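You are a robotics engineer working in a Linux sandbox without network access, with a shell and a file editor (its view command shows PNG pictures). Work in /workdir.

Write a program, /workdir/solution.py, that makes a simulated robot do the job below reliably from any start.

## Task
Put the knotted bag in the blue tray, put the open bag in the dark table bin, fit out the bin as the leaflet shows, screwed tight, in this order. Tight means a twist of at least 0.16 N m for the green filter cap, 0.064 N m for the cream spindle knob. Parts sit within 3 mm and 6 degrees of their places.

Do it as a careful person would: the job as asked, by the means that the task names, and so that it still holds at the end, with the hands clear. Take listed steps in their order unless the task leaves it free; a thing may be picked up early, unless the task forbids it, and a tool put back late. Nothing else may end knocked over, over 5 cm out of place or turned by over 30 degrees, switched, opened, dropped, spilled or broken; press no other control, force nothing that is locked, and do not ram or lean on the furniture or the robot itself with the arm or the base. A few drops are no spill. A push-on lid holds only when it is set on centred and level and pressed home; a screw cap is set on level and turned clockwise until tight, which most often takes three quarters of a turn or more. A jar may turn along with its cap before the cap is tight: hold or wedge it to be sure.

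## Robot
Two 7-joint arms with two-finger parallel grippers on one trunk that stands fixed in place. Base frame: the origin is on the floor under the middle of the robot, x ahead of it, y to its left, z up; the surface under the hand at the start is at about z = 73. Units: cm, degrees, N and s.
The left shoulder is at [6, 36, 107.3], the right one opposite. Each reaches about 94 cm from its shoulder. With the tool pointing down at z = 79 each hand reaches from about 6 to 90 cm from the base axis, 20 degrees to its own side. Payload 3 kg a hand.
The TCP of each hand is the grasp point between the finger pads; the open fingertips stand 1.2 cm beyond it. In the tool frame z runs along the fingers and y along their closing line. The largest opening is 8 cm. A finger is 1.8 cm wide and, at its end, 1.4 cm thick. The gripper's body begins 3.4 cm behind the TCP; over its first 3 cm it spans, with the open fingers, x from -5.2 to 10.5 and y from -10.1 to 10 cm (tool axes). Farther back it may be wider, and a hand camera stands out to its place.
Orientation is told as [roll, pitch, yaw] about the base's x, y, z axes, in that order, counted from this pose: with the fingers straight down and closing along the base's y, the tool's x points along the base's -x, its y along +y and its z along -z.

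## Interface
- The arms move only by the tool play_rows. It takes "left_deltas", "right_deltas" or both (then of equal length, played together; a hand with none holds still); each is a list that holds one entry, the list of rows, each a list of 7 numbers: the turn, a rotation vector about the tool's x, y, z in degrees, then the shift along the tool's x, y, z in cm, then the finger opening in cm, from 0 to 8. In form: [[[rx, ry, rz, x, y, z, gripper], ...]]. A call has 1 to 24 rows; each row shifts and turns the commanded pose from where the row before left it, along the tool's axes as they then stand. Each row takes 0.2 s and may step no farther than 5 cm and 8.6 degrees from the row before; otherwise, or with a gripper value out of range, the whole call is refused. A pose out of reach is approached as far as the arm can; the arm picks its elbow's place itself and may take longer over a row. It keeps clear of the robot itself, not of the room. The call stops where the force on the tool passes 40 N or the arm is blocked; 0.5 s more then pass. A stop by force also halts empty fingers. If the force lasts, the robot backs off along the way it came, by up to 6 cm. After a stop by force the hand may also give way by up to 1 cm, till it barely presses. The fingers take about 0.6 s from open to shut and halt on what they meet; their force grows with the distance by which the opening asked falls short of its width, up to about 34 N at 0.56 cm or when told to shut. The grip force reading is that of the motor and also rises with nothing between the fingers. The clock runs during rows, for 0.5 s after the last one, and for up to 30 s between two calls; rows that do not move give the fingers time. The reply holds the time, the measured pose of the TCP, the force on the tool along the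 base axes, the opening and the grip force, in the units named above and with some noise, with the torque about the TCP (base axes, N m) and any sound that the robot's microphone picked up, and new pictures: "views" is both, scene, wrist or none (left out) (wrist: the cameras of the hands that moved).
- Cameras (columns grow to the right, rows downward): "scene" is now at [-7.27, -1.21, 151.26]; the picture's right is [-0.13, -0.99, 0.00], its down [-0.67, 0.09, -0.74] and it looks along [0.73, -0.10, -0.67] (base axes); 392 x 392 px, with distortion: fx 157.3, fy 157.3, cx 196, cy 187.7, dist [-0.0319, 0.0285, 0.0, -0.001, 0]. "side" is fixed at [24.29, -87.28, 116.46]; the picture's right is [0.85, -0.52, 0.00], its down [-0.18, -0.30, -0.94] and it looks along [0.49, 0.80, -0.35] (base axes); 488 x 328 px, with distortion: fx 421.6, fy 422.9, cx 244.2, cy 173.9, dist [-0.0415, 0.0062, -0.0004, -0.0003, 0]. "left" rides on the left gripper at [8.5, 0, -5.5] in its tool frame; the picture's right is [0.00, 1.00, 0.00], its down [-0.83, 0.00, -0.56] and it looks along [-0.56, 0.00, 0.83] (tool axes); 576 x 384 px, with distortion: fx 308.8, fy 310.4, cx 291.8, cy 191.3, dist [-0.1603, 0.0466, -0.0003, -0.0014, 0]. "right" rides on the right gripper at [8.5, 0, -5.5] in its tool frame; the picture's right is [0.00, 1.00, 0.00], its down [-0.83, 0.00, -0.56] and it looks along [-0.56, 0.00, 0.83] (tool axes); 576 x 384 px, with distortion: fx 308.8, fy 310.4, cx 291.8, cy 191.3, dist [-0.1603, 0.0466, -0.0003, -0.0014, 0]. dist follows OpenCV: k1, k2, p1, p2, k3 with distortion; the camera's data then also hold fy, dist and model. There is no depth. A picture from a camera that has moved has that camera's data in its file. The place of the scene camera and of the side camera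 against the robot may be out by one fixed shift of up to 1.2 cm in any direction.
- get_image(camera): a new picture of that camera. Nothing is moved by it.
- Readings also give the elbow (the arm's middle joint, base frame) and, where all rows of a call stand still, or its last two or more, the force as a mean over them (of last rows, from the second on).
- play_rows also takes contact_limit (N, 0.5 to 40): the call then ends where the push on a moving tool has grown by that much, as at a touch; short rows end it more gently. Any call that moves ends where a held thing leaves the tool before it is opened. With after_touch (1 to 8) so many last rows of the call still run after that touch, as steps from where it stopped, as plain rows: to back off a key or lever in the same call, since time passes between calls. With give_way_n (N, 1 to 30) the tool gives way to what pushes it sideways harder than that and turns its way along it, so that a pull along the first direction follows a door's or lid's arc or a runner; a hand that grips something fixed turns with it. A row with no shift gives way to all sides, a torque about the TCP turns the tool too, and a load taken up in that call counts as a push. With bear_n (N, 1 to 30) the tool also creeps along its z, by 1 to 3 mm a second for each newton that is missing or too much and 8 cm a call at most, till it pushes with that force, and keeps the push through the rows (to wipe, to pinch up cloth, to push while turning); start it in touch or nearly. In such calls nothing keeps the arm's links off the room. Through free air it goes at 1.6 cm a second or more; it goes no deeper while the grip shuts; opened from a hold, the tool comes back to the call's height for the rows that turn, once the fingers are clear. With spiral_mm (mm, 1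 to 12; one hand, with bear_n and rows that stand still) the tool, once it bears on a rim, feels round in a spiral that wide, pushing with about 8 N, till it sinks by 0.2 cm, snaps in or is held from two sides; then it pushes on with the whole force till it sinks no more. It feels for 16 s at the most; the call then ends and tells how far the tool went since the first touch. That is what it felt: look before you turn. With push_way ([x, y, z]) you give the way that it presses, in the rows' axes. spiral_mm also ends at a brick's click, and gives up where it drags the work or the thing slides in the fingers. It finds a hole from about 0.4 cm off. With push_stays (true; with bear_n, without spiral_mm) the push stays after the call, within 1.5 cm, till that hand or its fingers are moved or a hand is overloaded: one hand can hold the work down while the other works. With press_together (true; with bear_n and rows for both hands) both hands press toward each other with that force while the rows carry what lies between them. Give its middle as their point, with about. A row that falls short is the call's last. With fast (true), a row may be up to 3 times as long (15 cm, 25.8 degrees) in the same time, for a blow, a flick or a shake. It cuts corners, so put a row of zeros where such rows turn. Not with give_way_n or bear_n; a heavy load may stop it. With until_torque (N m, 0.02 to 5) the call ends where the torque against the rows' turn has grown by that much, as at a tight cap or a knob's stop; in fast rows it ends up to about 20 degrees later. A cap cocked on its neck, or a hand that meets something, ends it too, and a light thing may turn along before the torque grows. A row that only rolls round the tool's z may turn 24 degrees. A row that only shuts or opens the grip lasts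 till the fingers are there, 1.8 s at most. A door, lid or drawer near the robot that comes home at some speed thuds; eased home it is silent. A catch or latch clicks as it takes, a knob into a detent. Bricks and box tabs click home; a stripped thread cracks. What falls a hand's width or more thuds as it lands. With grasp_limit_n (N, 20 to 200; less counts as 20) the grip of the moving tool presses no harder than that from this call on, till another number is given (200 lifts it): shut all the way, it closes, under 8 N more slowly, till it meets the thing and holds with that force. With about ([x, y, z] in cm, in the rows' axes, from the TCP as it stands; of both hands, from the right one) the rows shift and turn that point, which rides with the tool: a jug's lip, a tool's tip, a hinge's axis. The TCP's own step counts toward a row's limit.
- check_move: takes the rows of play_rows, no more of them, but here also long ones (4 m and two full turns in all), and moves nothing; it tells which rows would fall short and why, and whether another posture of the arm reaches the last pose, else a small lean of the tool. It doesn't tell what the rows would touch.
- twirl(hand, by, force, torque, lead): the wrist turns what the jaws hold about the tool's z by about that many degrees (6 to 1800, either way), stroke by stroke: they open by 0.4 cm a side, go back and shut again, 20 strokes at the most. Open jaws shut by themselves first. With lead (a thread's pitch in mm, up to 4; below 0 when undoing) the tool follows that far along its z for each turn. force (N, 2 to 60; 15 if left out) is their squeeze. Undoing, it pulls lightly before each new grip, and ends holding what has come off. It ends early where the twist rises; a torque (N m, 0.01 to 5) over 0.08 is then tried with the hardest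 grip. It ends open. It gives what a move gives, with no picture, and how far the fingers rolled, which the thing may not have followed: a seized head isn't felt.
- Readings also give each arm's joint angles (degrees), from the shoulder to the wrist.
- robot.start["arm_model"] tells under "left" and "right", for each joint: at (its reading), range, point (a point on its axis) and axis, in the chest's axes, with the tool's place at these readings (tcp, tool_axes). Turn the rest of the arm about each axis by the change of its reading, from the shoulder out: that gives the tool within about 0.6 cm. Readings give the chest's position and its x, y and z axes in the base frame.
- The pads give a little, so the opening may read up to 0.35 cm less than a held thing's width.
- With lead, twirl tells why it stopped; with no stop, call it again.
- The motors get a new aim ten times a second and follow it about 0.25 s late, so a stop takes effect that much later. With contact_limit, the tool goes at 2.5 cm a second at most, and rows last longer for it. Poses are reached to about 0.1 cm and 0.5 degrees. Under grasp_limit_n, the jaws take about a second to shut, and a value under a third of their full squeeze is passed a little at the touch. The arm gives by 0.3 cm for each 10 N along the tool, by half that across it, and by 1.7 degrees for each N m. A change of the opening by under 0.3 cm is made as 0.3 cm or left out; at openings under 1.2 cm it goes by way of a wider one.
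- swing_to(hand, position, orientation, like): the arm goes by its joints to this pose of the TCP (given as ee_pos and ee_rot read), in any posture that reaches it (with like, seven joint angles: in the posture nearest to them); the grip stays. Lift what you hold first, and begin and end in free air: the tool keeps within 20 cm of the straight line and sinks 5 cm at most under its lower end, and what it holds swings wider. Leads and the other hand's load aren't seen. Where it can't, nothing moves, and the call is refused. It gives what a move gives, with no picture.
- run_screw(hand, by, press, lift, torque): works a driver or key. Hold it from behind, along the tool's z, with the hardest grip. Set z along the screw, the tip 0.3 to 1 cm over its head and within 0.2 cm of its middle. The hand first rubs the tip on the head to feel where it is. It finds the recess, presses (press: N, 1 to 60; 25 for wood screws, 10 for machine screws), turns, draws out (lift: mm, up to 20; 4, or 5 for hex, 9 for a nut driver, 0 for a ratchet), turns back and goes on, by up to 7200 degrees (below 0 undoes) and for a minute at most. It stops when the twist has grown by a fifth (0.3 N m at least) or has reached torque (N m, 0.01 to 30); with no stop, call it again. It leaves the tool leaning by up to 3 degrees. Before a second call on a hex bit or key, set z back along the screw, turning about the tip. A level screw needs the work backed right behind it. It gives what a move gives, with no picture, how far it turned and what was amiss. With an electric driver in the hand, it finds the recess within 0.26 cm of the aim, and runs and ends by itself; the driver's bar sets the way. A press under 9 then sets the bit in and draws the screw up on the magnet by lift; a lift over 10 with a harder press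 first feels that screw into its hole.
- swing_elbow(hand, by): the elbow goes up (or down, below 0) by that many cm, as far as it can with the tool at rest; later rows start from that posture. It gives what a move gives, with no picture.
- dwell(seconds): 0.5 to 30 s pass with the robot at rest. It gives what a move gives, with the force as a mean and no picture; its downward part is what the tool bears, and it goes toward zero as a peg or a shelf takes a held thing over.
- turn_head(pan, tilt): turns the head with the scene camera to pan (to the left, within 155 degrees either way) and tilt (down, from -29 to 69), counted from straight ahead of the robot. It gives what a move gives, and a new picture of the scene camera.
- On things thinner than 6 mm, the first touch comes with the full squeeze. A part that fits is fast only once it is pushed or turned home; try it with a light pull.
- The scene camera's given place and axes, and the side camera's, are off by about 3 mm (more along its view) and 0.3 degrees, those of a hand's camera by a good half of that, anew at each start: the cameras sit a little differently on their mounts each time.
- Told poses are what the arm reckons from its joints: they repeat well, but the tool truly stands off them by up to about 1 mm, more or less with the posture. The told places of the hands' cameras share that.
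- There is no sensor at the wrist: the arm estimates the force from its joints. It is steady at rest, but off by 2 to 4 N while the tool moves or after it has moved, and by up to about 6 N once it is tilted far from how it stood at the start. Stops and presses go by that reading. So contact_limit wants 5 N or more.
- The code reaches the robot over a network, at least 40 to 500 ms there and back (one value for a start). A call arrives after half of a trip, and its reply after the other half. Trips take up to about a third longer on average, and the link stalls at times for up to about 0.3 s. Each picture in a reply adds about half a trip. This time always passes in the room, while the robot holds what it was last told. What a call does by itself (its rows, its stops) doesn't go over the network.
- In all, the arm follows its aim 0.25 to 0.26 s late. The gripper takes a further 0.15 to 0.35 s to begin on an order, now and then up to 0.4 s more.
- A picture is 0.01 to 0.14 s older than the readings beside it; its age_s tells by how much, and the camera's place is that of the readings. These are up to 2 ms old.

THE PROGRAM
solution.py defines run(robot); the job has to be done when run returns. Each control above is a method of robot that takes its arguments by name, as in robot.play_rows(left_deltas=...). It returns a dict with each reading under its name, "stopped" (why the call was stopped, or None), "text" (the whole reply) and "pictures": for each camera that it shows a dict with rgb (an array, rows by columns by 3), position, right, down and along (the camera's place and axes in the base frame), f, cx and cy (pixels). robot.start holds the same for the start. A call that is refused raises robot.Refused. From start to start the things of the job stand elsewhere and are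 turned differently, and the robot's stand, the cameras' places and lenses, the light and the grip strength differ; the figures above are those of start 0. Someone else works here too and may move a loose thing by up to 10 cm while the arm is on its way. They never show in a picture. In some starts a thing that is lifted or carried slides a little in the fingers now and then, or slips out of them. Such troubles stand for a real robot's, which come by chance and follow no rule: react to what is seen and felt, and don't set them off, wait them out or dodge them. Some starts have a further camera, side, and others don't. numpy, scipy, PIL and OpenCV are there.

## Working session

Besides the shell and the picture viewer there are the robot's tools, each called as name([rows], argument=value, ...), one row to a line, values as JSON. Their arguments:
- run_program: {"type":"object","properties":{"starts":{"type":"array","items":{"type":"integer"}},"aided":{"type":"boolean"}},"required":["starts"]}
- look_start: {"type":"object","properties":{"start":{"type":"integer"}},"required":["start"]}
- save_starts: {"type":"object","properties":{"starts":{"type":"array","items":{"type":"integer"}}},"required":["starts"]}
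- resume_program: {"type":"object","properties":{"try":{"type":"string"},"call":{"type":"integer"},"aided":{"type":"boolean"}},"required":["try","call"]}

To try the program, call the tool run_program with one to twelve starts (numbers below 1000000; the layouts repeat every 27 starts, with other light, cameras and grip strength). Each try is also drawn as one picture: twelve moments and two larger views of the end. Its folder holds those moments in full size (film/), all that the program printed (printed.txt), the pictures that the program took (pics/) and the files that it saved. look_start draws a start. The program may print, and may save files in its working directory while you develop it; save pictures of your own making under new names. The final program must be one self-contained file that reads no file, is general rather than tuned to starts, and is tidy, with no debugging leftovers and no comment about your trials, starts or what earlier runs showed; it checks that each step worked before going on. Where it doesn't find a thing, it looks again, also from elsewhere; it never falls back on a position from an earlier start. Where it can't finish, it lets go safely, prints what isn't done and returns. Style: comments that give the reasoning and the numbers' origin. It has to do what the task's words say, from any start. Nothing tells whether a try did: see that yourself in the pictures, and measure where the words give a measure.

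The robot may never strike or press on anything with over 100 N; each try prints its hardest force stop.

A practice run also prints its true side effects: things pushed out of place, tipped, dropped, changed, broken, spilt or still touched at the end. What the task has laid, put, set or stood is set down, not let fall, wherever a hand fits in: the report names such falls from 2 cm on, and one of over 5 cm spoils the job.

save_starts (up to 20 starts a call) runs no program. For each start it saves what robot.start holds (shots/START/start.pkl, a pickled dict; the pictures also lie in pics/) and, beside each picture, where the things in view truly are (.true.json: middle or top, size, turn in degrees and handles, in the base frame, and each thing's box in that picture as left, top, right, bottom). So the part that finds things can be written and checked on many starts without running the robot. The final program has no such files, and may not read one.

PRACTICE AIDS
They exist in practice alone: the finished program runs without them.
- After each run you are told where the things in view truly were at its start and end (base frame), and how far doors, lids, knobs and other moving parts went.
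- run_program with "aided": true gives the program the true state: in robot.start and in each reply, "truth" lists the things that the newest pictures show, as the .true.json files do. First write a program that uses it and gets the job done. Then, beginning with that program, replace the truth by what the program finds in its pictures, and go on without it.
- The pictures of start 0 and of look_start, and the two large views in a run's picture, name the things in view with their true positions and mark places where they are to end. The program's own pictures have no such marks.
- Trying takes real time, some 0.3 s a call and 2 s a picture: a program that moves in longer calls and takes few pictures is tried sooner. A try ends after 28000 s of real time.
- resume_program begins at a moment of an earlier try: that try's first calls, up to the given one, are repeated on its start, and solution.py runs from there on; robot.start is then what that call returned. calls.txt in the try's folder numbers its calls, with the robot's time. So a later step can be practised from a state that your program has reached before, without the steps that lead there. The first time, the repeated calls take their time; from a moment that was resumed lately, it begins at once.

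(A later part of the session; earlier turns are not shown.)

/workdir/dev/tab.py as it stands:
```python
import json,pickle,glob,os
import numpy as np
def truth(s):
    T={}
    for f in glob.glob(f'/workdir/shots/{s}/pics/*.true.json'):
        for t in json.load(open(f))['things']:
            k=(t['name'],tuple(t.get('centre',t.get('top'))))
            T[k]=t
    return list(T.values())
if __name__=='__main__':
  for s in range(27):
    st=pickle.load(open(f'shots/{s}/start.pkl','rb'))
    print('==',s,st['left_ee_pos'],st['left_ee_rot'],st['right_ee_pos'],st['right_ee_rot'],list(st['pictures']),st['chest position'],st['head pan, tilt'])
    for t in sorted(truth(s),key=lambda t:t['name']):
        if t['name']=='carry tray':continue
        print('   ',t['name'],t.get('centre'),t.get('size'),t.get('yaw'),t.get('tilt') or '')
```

View /workdir/v/a.png

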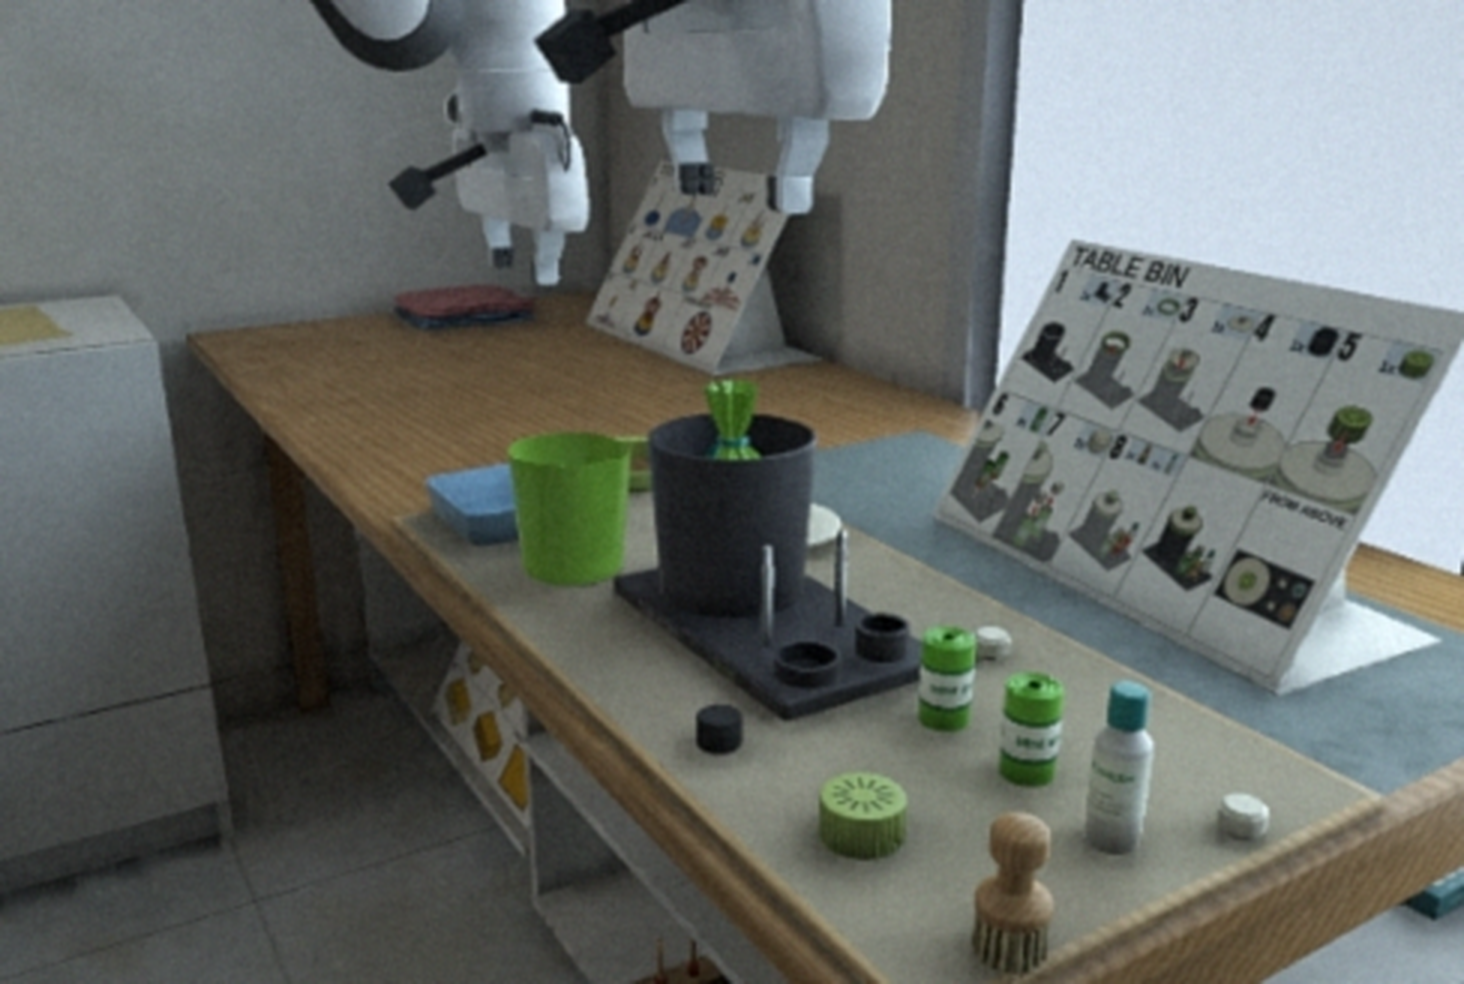

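View /workdir/v/b.png

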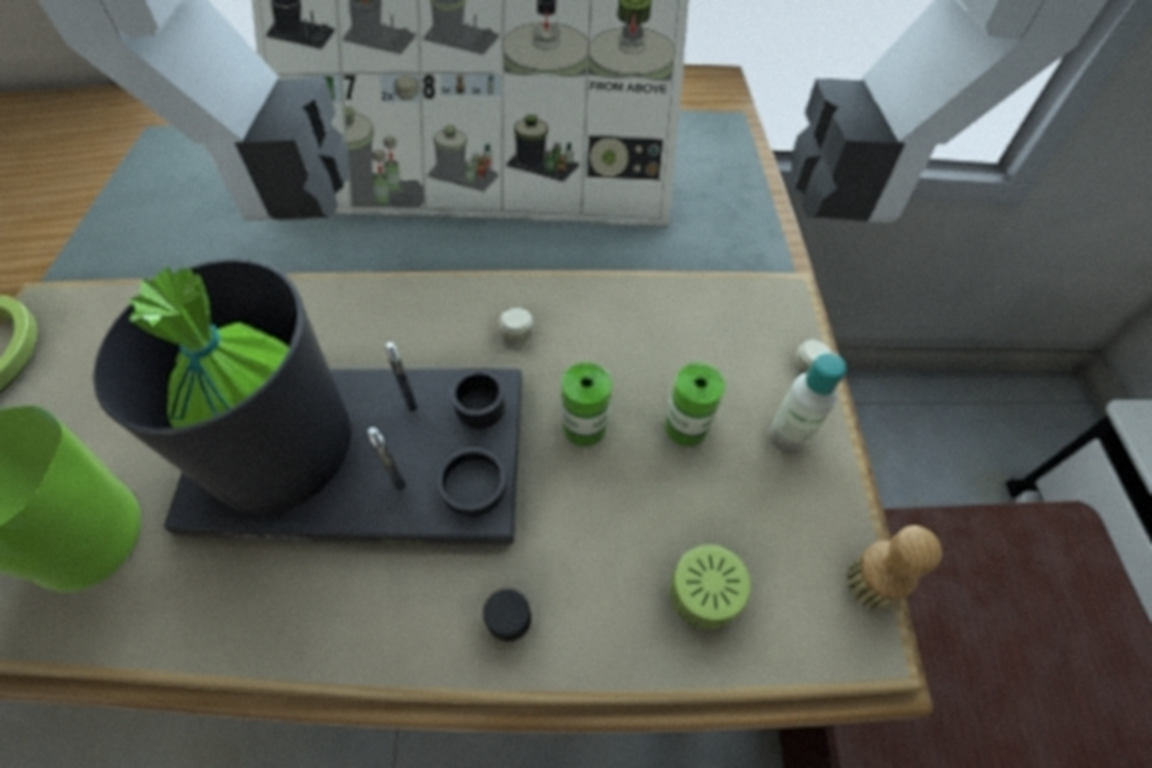

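```bash
cd /workdir; cat > dev/lay.py <<'E'
import sys; sys.path.insert(0,'dev')
from tab import truth
import numpy as np, cv2
W=[]
for s in range(27):
    T=truth(s)
    b=[t for t in T if t['name']=='dark table bin'][0]
    o=np.array(b['centre'][:2])
    row=f"{s:2d} bin {o} yaw {b['yaw']} | "
    for n,ab in [('blue tray','tray'),('open bag','bag'),('cream bin lid','lid'),('green rim ring','ring'),('charcoal filter','flt'),('green filter cap','cap'),('small bag roll','roll'),('cream spindle knob','knob'),('round wooden brush','brush'),('small scent bottle','btl')]:
        for t in T:
            if t['name']==n:
                d=np.array(t['centre'][:2])-o
                row+=f"{ab}({d[0]:.1f},{d[1]:.1f}{',T%d'%t['tilt'] if t.get('tilt') else ''}) "
    print(row)
E
python3 dev/lay.py
python3 -c "
from PIL import Image
for k in range(3):
    M=Image.new('RGB',(488*3,328*3))
    for i in range(9):
        M.paste(Image.open(f'shots/{k*9+i}/pics/000_side.png'),(488*(i%3),328*(i//3)))
    M.save(f'v/side{k}.png')
"
```

```text
 0 bin [ 73.1 -12. ] yaw -90.0 | tray(-7.5,34.2) bag(-7.5,20.0) lid(12.0,18.3) ring(8.8,40.6) flt(-12.2,-12.8) cap(-10.5,-26.0) roll(2.5,-18.0) roll(2.5,-26.0) knob(11.9,-12.3) knob(8.6,-37.4) brush(-10.2,-38.0) btl(1.5,-34.0) 
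 1 bin [73.1  3. ] yaw -90.0 | tray(-7.5,34.2) bag(-7.5,20.0) lid(12.0,18.3) ring(8.9,38.8) flt(-11.9,-16.5) cap(-10.5,-26.0) roll(-15.1,-6.7) roll(0.5,-28.2) knob(0.3,-16.9) knob(-4.5,-26.0) brush(6.7,-37.0) btl(1.5,-34.0) 
 2 bin [73.1  3. ] yaw -90.0 | tray(-7.5,34.2) bag(-7.5,20.0) lid(12.0,18.3) ring(10.5,33.7) flt(-15.2,-18.1) cap(9.7,-38.0) roll(13.8,-13.4) roll(2.5,-26.0) knob(-14.7,-6.7) knob(-4.5,-26.0) brush(-6.4,-37.7) btl(1.5,-34.0) 
 3 bin [73.1  3. ] yaw -90.0 | tray(-7.5,34.2) bag(-7.5,20.0) lid(12.0,18.3) ring(11.9,42.8,T7) flt(-15.9,-11.0) cap(-10.5,-26.0) roll(14.6,-13.3) roll(1.2,-26.8) knob(-15.9,-19.9) knob(-2.6,-19.5) brush(-8.5,-34.0) btl(1.5,-34.0) 
 4 bin [73.1 -2. ] yaw -90.0 | tray(-7.5,34.2) bag(-7.5,20.0) lid(12.0,18.3) ring(13.5,43.3,T6) flt(-7.1,-17.7) cap(-10.5,-26.0) roll(-16.4,-16.5) roll(2.5,-26.0) knob(-1.6,-17.1) knob(-4.5,-26.0) brush(-5.0,-38.3) btl(1.5,-34.0) 
 5 bin [78.1  3. ] yaw -90.0 | tray(-7.5,34.2) bag(-7.5,20.0) lid(12.0,18.3) ring(11.4,37.6) flt(-14.4,-6.7) cap(-10.5,-26.0) roll(2.5,-18.0) roll(2.5,-26.0) knob(-8.0,-17.6) knob(-4.5,-26.0) brush(-3.9,-37.4) btl(1.1,-31.4) 
 6 bin [73.1 -2. ] yaw -90.0 | tray(-7.5,34.2) bag(-7.5,20.0) lid(12.0,18.3) ring(10.5,33.7) flt(0.8,-16.0) cap(-10.5,-26.0) roll(-15.9,-15.8) roll(2.5,-26.0) knob(-4.5,-18.0) knob(3.2,-38.5) brush(-9.8,-38.6) btl(-2.1,-30.6) 
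 7 bin [73.1  3. ] yaw -90.0 | tray(-7.5,34.2) bag(-7.5,20.0) lid(12.0,18.3) ring(10.9,39.2) flt(-13.1,-15.2) cap(-10.5,-26.0) roll(11.8,-13.6) roll(2.5,-26.0) knob(-4.5,-18.0) knob(-4.5,-26.0) brush(-6.0,-38.7) btl(1.0,-31.3) 
 8 bin [73.1 -2. ] yaw -90.0 | tray(-7.5,34.2) bag(-7.5,20.0) lid(12.0,18.3) ring(11.3,36.9) flt(11.3,-12.1) cap(-10.5,-26.0) roll(-14.3,-10.3) roll(2.5,-26.0) knob(-12.0,-38.4) knob(-6.0,-39.1) brush(-10.6,-19.8) btl(1.5,-34.0) Traceback (most recent call last):
  File "/workdir/dev/lay.py", line 7, in <module>
    b=[t for t in T if t['name']=='dark table bin'][0]
      ~~~~~~~~~~~~~~~~~~~~~~~~~~~~~~~~~~~~~~~~~~~~~^^^
IndexError: list index out of range
```

View /workdir/v/side0.png

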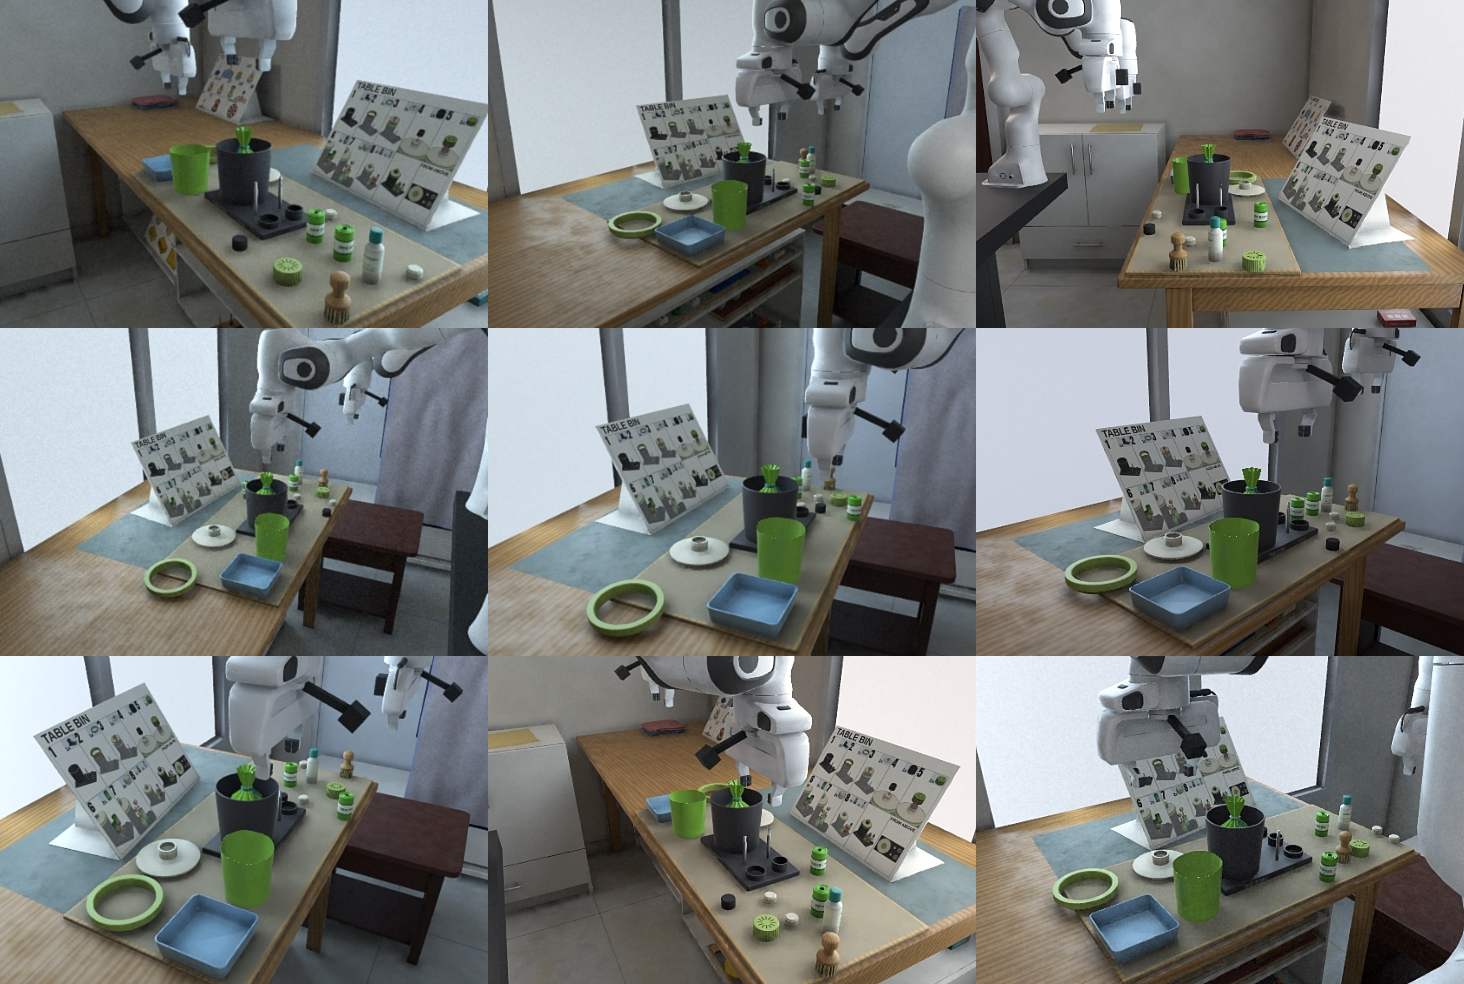

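View /workdir/v/side1.png

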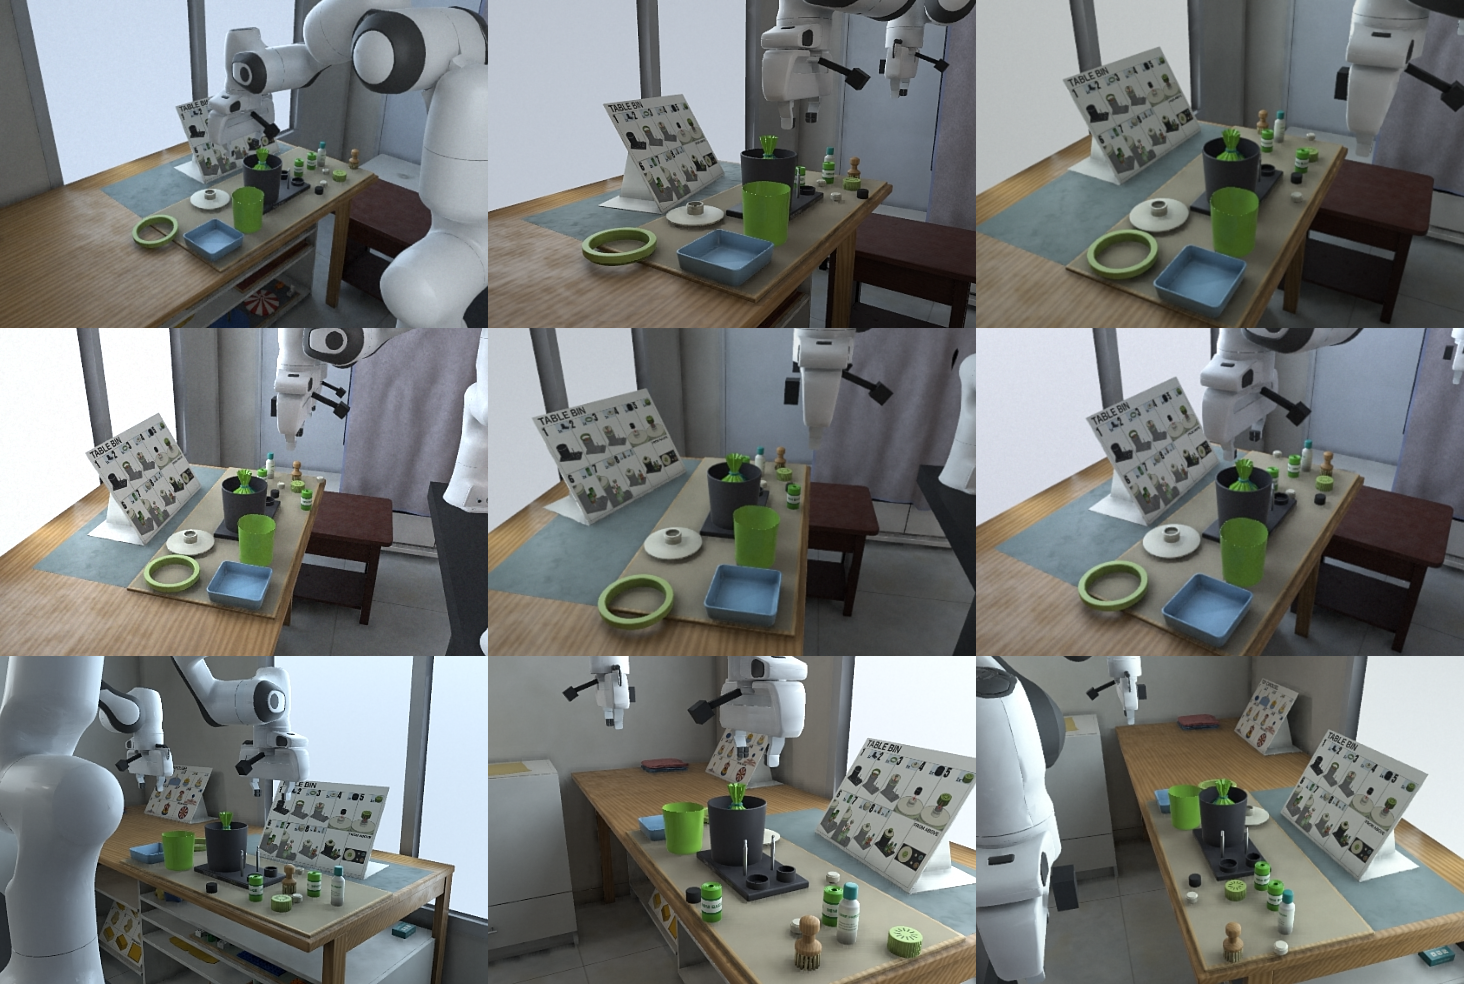

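```bash
cd /workdir; cat > dev/lay.py <<'E'
import sys; sys.path.insert(0,'dev')
from tab import truth
import numpy as np, cv2
S=5
M=np.full((5*260,6*500//1,3),255,np.uint8)[:, :1500]
M=np.full((9*230,1500,3),255,np.uint8)
for s in range(27):
    T=truth(s)
    b=[t for t in T if t['name']=='knotted bag']
    if b: o=np.array(b[0]['centre'][:2])-[0,5.5]
    else:
        b=[t for t in T if t['name']=='open bag']; o=np.array(b[0]['centre'][:2])-[-7.5,20]
    row=f"{s:2d} bin {o} | "
    ox,oy=250+500*(s%3),115+230*(s//3)
    P=lambda d:(int(ox-d[1]*S),int(oy-d[0]*S))
    cv2.rectangle(M,P((7.2,13)),P((-7.2,-13)),(80,80,80),1); cv2.circle(M,P((0,5.5)),int(6.3*S),(0,0,0),1)
    cv2.rectangle(M,P((19.5,41)),P((-17.5,-40)),(180,180,180),1)
    cv2.putText(M,f'{s} {o}',(ox-240,oy-100),0,0.5,(0,0,0))
    for n,ab,r,c in [('blue tray','tray',6.5,(255,0,0)),('open bag','bag',5,(0,200,0)),('cream bin lid','lid',6.7,(150,150,150)),('green rim ring','ring',7,(0,200,100)),('charcoal filter','flt',1.5,(0,0,0)),('green filter cap','cap',2.45,(0,200,150)),('small bag roll','roll',1.75,(0,150,0)),('cream spindle knob','knob',1.4,(0,0,255)),('round wooden brush','brush',2,(0,120,220)),('small scent bottle','btl',1.6,(200,200,0))]:
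        for t in T:
            if t['name']==n:
                d=np.array(t['centre'][:2])-o
                if ab not in('tray','bag','lid') or True: row+=f"{ab}({d[0]:.1f},{d[1]:.1f}{',T%d'%t['tilt'] if t.get('tilt') else ''}) "
                cv2.circle(M,P(d),int(r*S),c,-1 if r<3 else 1)
    print(row)
cv2.imwrite('v/lay.png',M)
E
python3 dev/lay.py; ls shots/*/pics/000_side.png | wc -l
python3 - <<'E'
import pickle
for s in range(27):
    st=pickle.load(open(f'/workdir/shots/{s}/start.pkl','rb'))
    p=st['pictures']
    import numpy as np
    print(s,[(k,p[k]['rgb'].shape[:2],p[k]['f']) for k in p], np.round(p['left']['position']-st['left_ee_pos'],2), np.round(p['left']['along'],3),np.round(p['right']['position']-st['right_ee_pos'],2), np.round(p['right']['along'],3),p['left']['dist'])
E
```

```text
 0 bin [ 73.1 -12. ] | tray(-7.5,34.2) bag(-7.5,20.0) lid(12.0,18.3) ring(8.8,40.6) flt(-12.2,-12.8) cap(-10.5,-26.0) roll(2.5,-18.0) roll(2.5,-26.0) knob(11.9,-12.3) knob(8.6,-37.4) brush(-10.2,-38.0) btl(1.5,-34.0) 
 1 bin [73.1  3. ] | tray(-7.5,34.2) bag(-7.5,20.0) lid(12.0,18.3) ring(8.9,38.8) flt(-11.9,-16.5) cap(-10.5,-26.0) roll(-15.1,-6.7) roll(0.5,-28.2) knob(0.3,-16.9) knob(-4.5,-26.0) brush(6.7,-37.0) btl(1.5,-34.0) 
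 2 bin [73.1  3. ] | tray(-7.5,34.2) bag(-7.5,20.0) lid(12.0,18.3) ring(10.5,33.7) flt(-15.2,-18.1) cap(9.7,-38.0) roll(13.8,-13.4) roll(2.5,-26.0) knob(-14.7,-6.7) knob(-4.5,-26.0) brush(-6.4,-37.7) btl(1.5,-34.0) 
 3 bin [73.1  3. ] | tray(-7.5,34.2) bag(-7.5,20.0) lid(12.0,18.3) ring(11.9,42.8,T7) flt(-15.9,-11.0) cap(-10.5,-26.0) roll(14.6,-13.3) roll(1.2,-26.8) knob(-15.9,-19.9) knob(-2.6,-19.5) brush(-8.5,-34.0) btl(1.5,-34.0) 
 4 bin [73.1 -2. ] | tray(-7.5,34.2) bag(-7.5,20.0) lid(12.0,18.3) ring(13.5,43.3,T6) flt(-7.1,-17.7) cap(-10.5,-26.0) roll(-16.4,-16.5) roll(2.5,-26.0) knob(-1.6,-17.1) knob(-4.5,-26.0) brush(-5.0,-38.3) btl(1.5,-34.0) 
 5 bin [78.1  3. ] | tray(-7.5,34.2) bag(-7.5,20.0) lid(12.0,18.3) ring(11.4,37.6) flt(-14.4,-6.7) cap(-10.5,-26.0) roll(2.5,-18.0) roll(2.5,-26.0) knob(-8.0,-17.6) knob(-4.5,-26.0) brush(-3.9,-37.4) btl(1.1,-31.4) 
 6 bin [73.1 -2. ] | tray(-7.5,34.2) bag(-7.5,20.0) lid(12.0,18.3) ring(10.5,33.7) flt(0.8,-16.0) cap(-10.5,-26.0) roll(-15.9,-15.8) roll(2.5,-26.0) knob(-4.5,-18.0) knob(3.2,-38.5) brush(-9.8,-38.6) btl(-2.1,-30.6) 
 7 bin [73.1  3. ] | tray(-7.5,34.2) bag(-7.5,20.0) lid(12.0,18.3) ring(10.9,39.2) flt(-13.1,-15.2) cap(-10.5,-26.0) roll(11.8,-13.6) roll(2.5,-26.0) knob(-4.5,-18.0) knob(-4.5,-26.0) brush(-6.0,-38.7) btl(1.0,-31.3) 
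 8 bin [73.1 -2. ] | tray(-7.5,34.2) bag(-7.5,20.0) lid(12.0,18.3) ring(11.3,36.9) flt(11.3,-12.1) cap(-10.5,-26.0) roll(-14.3,-10.3) roll(2.5,-26.0) knob(-12.0,-38.4) knob(-6.0,-39.1) brush(-10.6,-19.8) btl(1.5,-34.0) 
 9 bin [78.1 -7. ] | tray(-7.5,34.2) bag(-7.5,20.0) lid(12.0,18.3) ring(9.2,42.7,T7) flt(-11.3,-12.0) cap(-10.5,-26.0) roll(2.5,-18.0) roll(2.5,-26.0) knob(-9.6,-17.3) knob(-4.5,-26.0) brush(-9.1,-38.2) btl(1.3,-30.9) 
10 bin [73.1 -2. ] | tray(-7.5,34.2) bag(-7.5,20.0) lid(12.0,18.3) ring(12.8,40.4) flt(-15.8,-19.0) cap(-10.5,-26.0) roll(2.5,-18.0) roll(-2.3,-28.6) knob(-10.6,-12.8) knob(-2.2,-23.5) brush(-8.5,-34.0) btl(-0.4,-34.4) 
11 bin [78.1 -7. ] | tray(-7.5,34.2) bag(-7.5,20.0) lid(12.0,18.3) ring(10.5,33.7) flt(-11.2,-11.4) cap(-10.5,-26.0) roll(-10.6,-17.8) roll(2.5,-26.0) knob(-14.1,-2.3) knob(-7.2,-39.5) brush(8.5,-37.9) btl(1.5,-34.0) 
12 bin [73.1 -2. ] | tray(-7.5,34.2) bag(-7.5,20.0) lid(12.0,18.3) ring(10.5,33.7) flt(-3.9,-18.6) cap(-10.5,-26.0) roll(-15.6,-13.0) roll(2.5,-26.0) knob(-17.3,-35.5) knob(-4.5,-26.0) brush(-8.5,-34.0) btl(1.5,-34.0) 
13 bin [73.1 -2. ] | tray(-7.5,34.2) bag(-7.5,20.0) lid(12.0,18.3) ring(12.2,39.3) flt(-13.1,-16.8) cap(-10.5,-26.0) roll(-14.4,-6.8) roll(2.5,-26.0) knob(-4.5,-18.0) knob(-1.0,-39.5) brush(-8.5,-34.0) btl(-2.5,-26.5) 
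14 bin [73.1 -2. ] | tray(-7.5,34.2) bag(-7.5,20.0) lid(12.0,18.3) ring(12.9,37.4) flt(-12.2,-17.0) cap(-10.5,-26.0) roll(2.5,-18.0) roll(0.1,-28.9) knob(-4.0,-16.2) knob(9.7,-39.0) brush(-8.5,-34.0) btl(-1.9,-34.4) 
15 bin [73.1 -2. ] | tray(-7.5,34.2) bag(-7.5,20.0) lid(12.0,18.3) ring(12.2,36.1) flt(-14.9,-5.0) cap(-10.5,-26.0) roll(-10.7,-17.5) roll(2.5,-26.0) knob(14.2,-11.9) knob(-4.5,-26.0) brush(-0.3,-19.9) btl(1.5,-34.0) 
16 bin [73.1 -2. ] | tray(-7.5,34.2) bag(-7.5,20.0) lid(12.0,18.3) ring(11.1,40.1) flt(-15.9,-7.6) cap(7.2,-37.8) roll(-15.6,-15.3) roll(2.5,-26.0) knob(13.3,-12.7) knob(-4.5,-26.0) brush(-8.5,-34.0) btl(0.9,-31.6) 
17 bin [ 73.1 -12. ] | tray(-7.5,34.2) bag(-7.5,20.0) lid(12.0,18.3) ring(9.3,43.4,T6) flt(-12.5,-12.3) cap(-4.5,-19.3) roll(2.5,-18.0) roll(2.5,-26.0) knob(-14.8,-18.7) knob(-1.9,-39.6) brush(-11.2,-37.9) btl(1.5,-34.0) 
18 bin [73.1 -2. ] | tray(-7.5,34.2) bag(-7.5,20.0) lid(12.0,18.3) ring(11.2,38.9) flt(-15.3,-7.2) cap(-10.5,-26.0) roll(-15.2,-18.6) roll(1.3,-26.3) knob(-4.5,-18.0) knob(-10.0,-20.6) brush(-4.4,-38.0) btl(1.5,-34.0) 
19 bin [73.1 -2. ] | tray(-7.5,34.2) bag(-7.5,20.0) lid(12.0,18.3) ring(10.5,33.7) flt(-16.7,-7.6) cap(-10.5,-26.0) roll(-4.6,-17.1) roll(1.6,-29.2) knob(-11.6,-19.7) brush(-10.4,-38.9) btl(1.5,-34.0) 
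20 bin [73.1 -2. ] | tray(-7.5,34.2) bag(-7.5,20.0) lid(12.0,18.3) ring(11.0,36.2) flt(-12.6,-39.4) cap(-10.5,-26.0) roll(-11.3,-14.0) roll(2.5,-26.0) knob(11.9,-12.6) knob(-4.6,-20.9) brush(-8.5,-34.0) btl(1.5,-34.0) 
21 bin [73.1 -2. ] | tray(-7.5,34.2) bag(-7.5,20.0) lid(12.0,18.3) ring(12.6,40.4) flt(12.0,-14.0) cap(-10.5,-26.0) roll(-17.0,-15.0) roll(2.5,-26.0) knob(-11.8,-20.5) knob(1.8,-39.4) brush(-5.9,-37.5) btl(1.5,-34.0) 
22 bin [73.1 -2. ] | tray(-7.5,34.2) bag(-7.5,20.0) lid(12.0,18.3) ring(10.0,36.7) flt(-15.9,-39.3) cap(-10.5,-26.0) roll(-7.9,-18.8) roll(-0.7,-27.8) knob(-15.7,-16.6) knob(2.5,-39.6) brush(-9.0,-38.4) btl(1.5,-34.0) 
23 bin [73.1 -7. ] | tray(-7.5,34.2) bag(-7.5,20.0) lid(12.0,18.3) ring(9.2,39.5) flt(-10.5,-18.0) cap(-10.5,-26.0) roll(-13.2,-11.6) roll(2.5,-26.0) knob(-2.5,-18.7) knob(-4.5,-26.0) brush(-8.5,-34.0) btl(0.3,-32.9) 
24 bin [73.1 -2. ] | tray(-7.5,34.2) bag(-7.5,20.0) lid(12.0,18.3) ring(9.7,37.4) flt(-15.9,-13.6) cap(-3.5,-19.3) roll(2.5,-18.0) roll(2.5,-26.0) knob(-14.4,-0.8) knob(3.6,-39.1) brush(-9.6,-37.0) btl(-1.1,-31.4) 
25 bin [ 73.1 -12. ] | tray(-7.5,34.2) bag(-7.5,20.0) lid(12.0,18.3) ring(10.9,36.0) flt(-13.0,-19.2) cap(-10.5,-26.0) roll(2.5,-18.0) roll(2.5,-26.0) knob(15.0,-12.4) knob(-4.5,-26.0) brush(-8.5,-34.0) btl(0.4,-31.7) 
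26 bin [78.1  3. ] | tray(-7.5,34.2) bag(-7.5,20.0) lid(12.0,18.3) ring(10.7,41.3,T8) flt(-10.5,-18.0) cap(-10.5,-26.0) roll(2.5,-18.0) roll(2.5,-26.0) knob(-14.1,-11.2) knob(-4.3,-20.6) brush(-8.5,-34.0) btl(1.5,-34.0) 
27
0 [('scene', (392, 392), 157.3), ('right', (384, 576), 308.8), ('left', (384, 576), 308.8), ('side', (328, 488), 421.6)] [-8.43 -0.13  5.57] [ 0.563 -0.002 -0.827] [-8.43  0.08  5.43] [ 0.564 -0.001 -0.826] [-0.1603  0.0466 -0.0003 -0.0014  0.    ]
1 [('scene', (392, 392), 206.8), ('right', (384, 576), 308.8), ('left', (384, 576), 308.8), ('side', (328, 488), 439.5)] [-8.48 -0.07  5.57] [ 0.56  -0.    -0.828] [-8.43  0.11  5.45] [ 0.561 -0.001 -0.828] [-0.1603  0.0466 -0.0003 -0.0014  0.    ]
2 [('scene', (392, 392), 198.5), ('right', (384, 576), 308.8), ('left', (384, 576), 308.8), ('side', (328, 488), 439.5)] [-8.46 -0.06  5.52] [ 0.565 -0.004 -0.825] [-8.43  0.09  5.44] [ 0.563 -0.    -0.826] [-0.1603  0.0466 -0.0003 -0.0014  0.    ]
3 [('scene', (392, 392), 200.1), ('right', (384, 576), 308.8), ('left', (384, 576), 308.8), ('side', (328, 488), 439.5)] [-8.43 -0.08  5.54] [ 0.564  0.    -0.826] [-8.45  0.11  5.46] [ 0.564  0.001 -0.826] [-0.1603  0.0466 -0.0003 -0.0014  0.    ]
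4 [('scene', (392, 392), 172.5), ('right', (384, 576), 308.8), ('left', (384, 576), 308.8), ('side', (328, 488), 439.5)] [-8.46 -0.12  5.54] [ 0.564  0.    -0.825] [-8.44  0.09  5.46] [ 0.563 -0.    -0.826] [-0.1603  0.0466 -0.0003 -0.0014  0.    ]
5 [('scene', (392, 392), 196.0), ('right', (384, 576), 308.8), ('left', (384, 576), 308.8), ('side', (328, 488), 439.3)] [-8.43 -0.1   5.55] [ 0.563 -0.001 -0.826] [-8.45  0.1   5.42] [ 0.563 -0.    -0.827] [-0.1603  0.0466 -0.0003 -0.0014  0.    ]
6 [('scene', (392, 392), 155.8), ('right', (384, 576), 308.8), ('left', (384, 576), 308.8), ('side', (328, 488), 439.5)] [-8.44 -0.1   5.53] [ 0.561  0.001 -0.828] [-8.45  0.09  5.44] [ 0.561  0.002 -0.828] [-0.1603  0.0466 -0.0003 -0.0014  0.    ]
7 [('scene', (392, 392), 155.8), ('right', (384, 576), 308.8), ('left', (384, 576), 308.8), ('side', (328, 488), 406.0)] [-8.42 -0.08  5.59] [ 0.562  0.002 -0.827] [-8.42  0.11  5.45] [ 0.56   0.002 -0.828] [-0.1603  0.0466 -0.0003 -0.0014  0.    ]
8 [('scene', (392, 392), 206.0), ('right', (384, 576), 308.8), ('left', (384, 576), 308.8), ('side', (328, 488), 439.5)] [-8.45 -0.1   5.53] [ 0.563 -0.    -0.826] [-8.41  0.11  5.44] [ 0.56  -0.    -0.828] [-0.1603  0.0466 -0.0003 -0.0014  0.    ]
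9 [('scene', (392, 392), 155.7), ('right', (384, 576), 308.8), ('left', (384, 576), 308.8), ('side', (328, 488), 439.5)] [-8.42 -0.08  5.55] [ 0.562  0.    -0.827] [-8.42  0.1   5.46] [ 0.562  0.    -0.827] [-0.1603  0.0466 -0.0003 -0.0014  0.    ]
10 [('scene', (392, 392), 162.3), ('right', (384, 576), 308.8), ('left', (384, 576), 308.8), ('side', (328, 488), 419.7)] [-8.44 -0.07  5.56] [ 0.561 -0.    -0.828] [-8.43  0.11  5.43] [ 0.561  0.001 -0.828] [-0.1603  0.0466 -0.0003 -0.0014  0.    ]
11 [('scene', (392, 392), 173.7), ('right', (384, 576), 308.8), ('left', (384, 576), 308.8), ('side', (328, 488), 438.8)] [-8.44 -0.11  5.56] [ 0.562 -0.002 -0.827] [-8.42  0.1   5.46] [ 0.563 -0.002 -0.827] [-0.1603  0.0466 -0.0003 -0.0014  0.    ]
12 [('scene', (392, 392), 190.1), ('right', (384, 576), 308.8), ('left', (384, 576), 308.8), ('side', (328, 488), 439.5)] [-8.42 -0.08  5.57] [ 0.561 -0.001 -0.828] [-8.48  0.11  5.4 ] [ 0.562 -0.001 -0.827] [-0.1603  0.0466 -0.0003 -0.0014  0.    ]
13 [('scene', (392, 392), 209.1), ('right', (384, 576), 308.8), ('left', (384, 576), 308.8), ('side', (328, 488), 397.3)] [-8.45 -0.11  5.52] [ 0.562  0.    -0.827] [-8.43  0.11  5.42] [ 0.562 -0.    -0.827] [-0.1603  0.0466 -0.0003 -0.0014  0.    ]
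14 [('scene', (392, 392), 182.1), ('right', (384, 576), 308.8), ('left', (384, 576), 308.8), ('side', (328, 488), 439.5)] [-8.46 -0.07  5.54] [ 0.562 -0.002 -0.828] [-8.42  0.11  5.44] [ 0.562 -0.001 -0.827] [-0.1603  0.0466 -0.0003 -0.0014  0.    ]
15 [('scene', (392, 392), 191.5), ('right', (384, 576), 308.8), ('left', (384, 576), 308.8), ('side', (328, 488), 439.5)] [-8.46 -0.09  5.53] [ 0.563  0.002 -0.826] [-8.45  0.08  5.42] [ 0.564 -0.001 -0.826] [-0.1603  0.0466 -0.0003 -0.0014  0.    ]
16 [('scene', (392, 392), 161.0), ('right', (384, 576), 308.8), ('left', (384, 576), 308.8), ('side', (328, 488), 439.5)] [-8.42 -0.11  5.55] [ 0.563 -0.001 -0.826] [-8.41  0.12  5.48] [ 0.562  0.001 -0.827] [-0.1603  0.0466 -0.0003 -0.0014  0.    ]
17 [('scene', (392, 392), 196.8), ('right', (384, 576), 308.8), ('left', (384, 576), 308.8), ('side', (328, 488), 439.5)] [-8.44 -0.11  5.55] [ 0.562  0.    -0.827] [-8.44  0.1   5.45] [ 0.562  0.    -0.827] [-0.1603  0.0466 -0.0003 -0.0014  0.    ]
18 [('scene', (392, 392), 197.0), ('right', (384, 576), 308.8), ('left', (384, 576), 308.8), ('side', (328, 488), 400.4)] [-8.46 -0.09  5.54] [ 0.563 -0.001 -0.827] [-8.41  0.09  5.45] [ 0.561 -0.    -0.828] [-0.1603  0.0466 -0.0003 -0.0014  0.    ]
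19 [('scene', (392, 392), 197.2), ('right', (384, 576), 308.8), ('left', (384, 576), 308.8), ('side', (328, 488), 439.5)] [-8.44 -0.09  5.55] [ 0.562 -0.    -0.827] [-8.43  0.11  5.48] [ 0.562 -0.    -0.827] [-0.1603  0.0466 -0.0003 -0.0014  0.    ]
20 [('scene', (392, 392), 162.5), ('right', (384, 576), 308.8), ('left', (384, 576), 308.8), ('side', (328, 488), 400.1)] [-8.47 -0.08  5.57] [ 0.562  0.001 -0.827] [-8.44  0.09  5.43] [ 0.559  0.001 -0.829] [-0.1603  0.0466 -0.0003 -0.0014  0.    ]
21 [('scene', (392, 392), 155.7), ('right', (384, 576), 308.8), ('left', (384, 576), 308.8), ('side', (328, 488), 395.5)] [-8.46 -0.1   5.56] [ 0.563 -0.    -0.826] [-8.43  0.12  5.45] [ 0.563 -0.001 -0.827] [-0.1603  0.0466 -0.0003 -0.0014  0.    ]
22 [('scene', (392, 392), 166.9), ('right', (384, 576), 308.8), ('left', (384, 576), 308.8), ('side', (328, 488), 439.5)] [-8.42 -0.03  5.56] [ 0.561  0.    -0.828] [-8.41  0.1   5.43] [ 0.561  0.002 -0.828] [-0.1603  0.0466 -0.0003 -0.0014  0.    ]
23 [('scene', (392, 392), 198.5), ('right', (384, 576), 308.8), ('left', (384, 576), 308.8), ('side', (328, 488), 402.6)] [-8.46 -0.11  5.55] [ 0.563 -0.    -0.826] [-8.43  0.1   5.46] [ 0.562 -0.001 -0.828] [-0.1603  0.0466 -0.0003 -0.0014  0.    ]
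24 [('scene', (392, 392), 161.7), ('right', (384, 576), 308.8), ('left', (384, 576), 308.8), ('side', (328, 488), 439.5)] [-8.44 -0.1   5.55] [ 0.562  0.    -0.827] [-8.42  0.11  5.45] [ 0.561  0.    -0.828] [-0.1603  0.0466 -0.0003 -0.0014  0.    ]
25 [('scene', (392, 392), 213.3), ('right', (384, 576), 308.8), ('left', (384, 576), 308.8), ('side', (328, 488), 439.5)] [-8.45 -0.11  5.56] [ 0.563 -0.    -0.827] [-8.45  0.08  5.45] [ 0.562  0.    -0.827] [-0.1603  0.0466 -0.0003 -0.0014  0.    ]
26 [('scene', (392, 392), 176.2), ('right', (384, 576), 308.8), ('left', (384, 576), 308.8), ('side', (328, 488), 439.5)] [-8.46 -0.11  5.58] [ 0.562 -0.001 -0.827] [-8.43  0.12  5.43] [ 0.563 -0.002 -0.827] [-0.1603  0.0466 -0.0003 -0.0014  0.    ]
```

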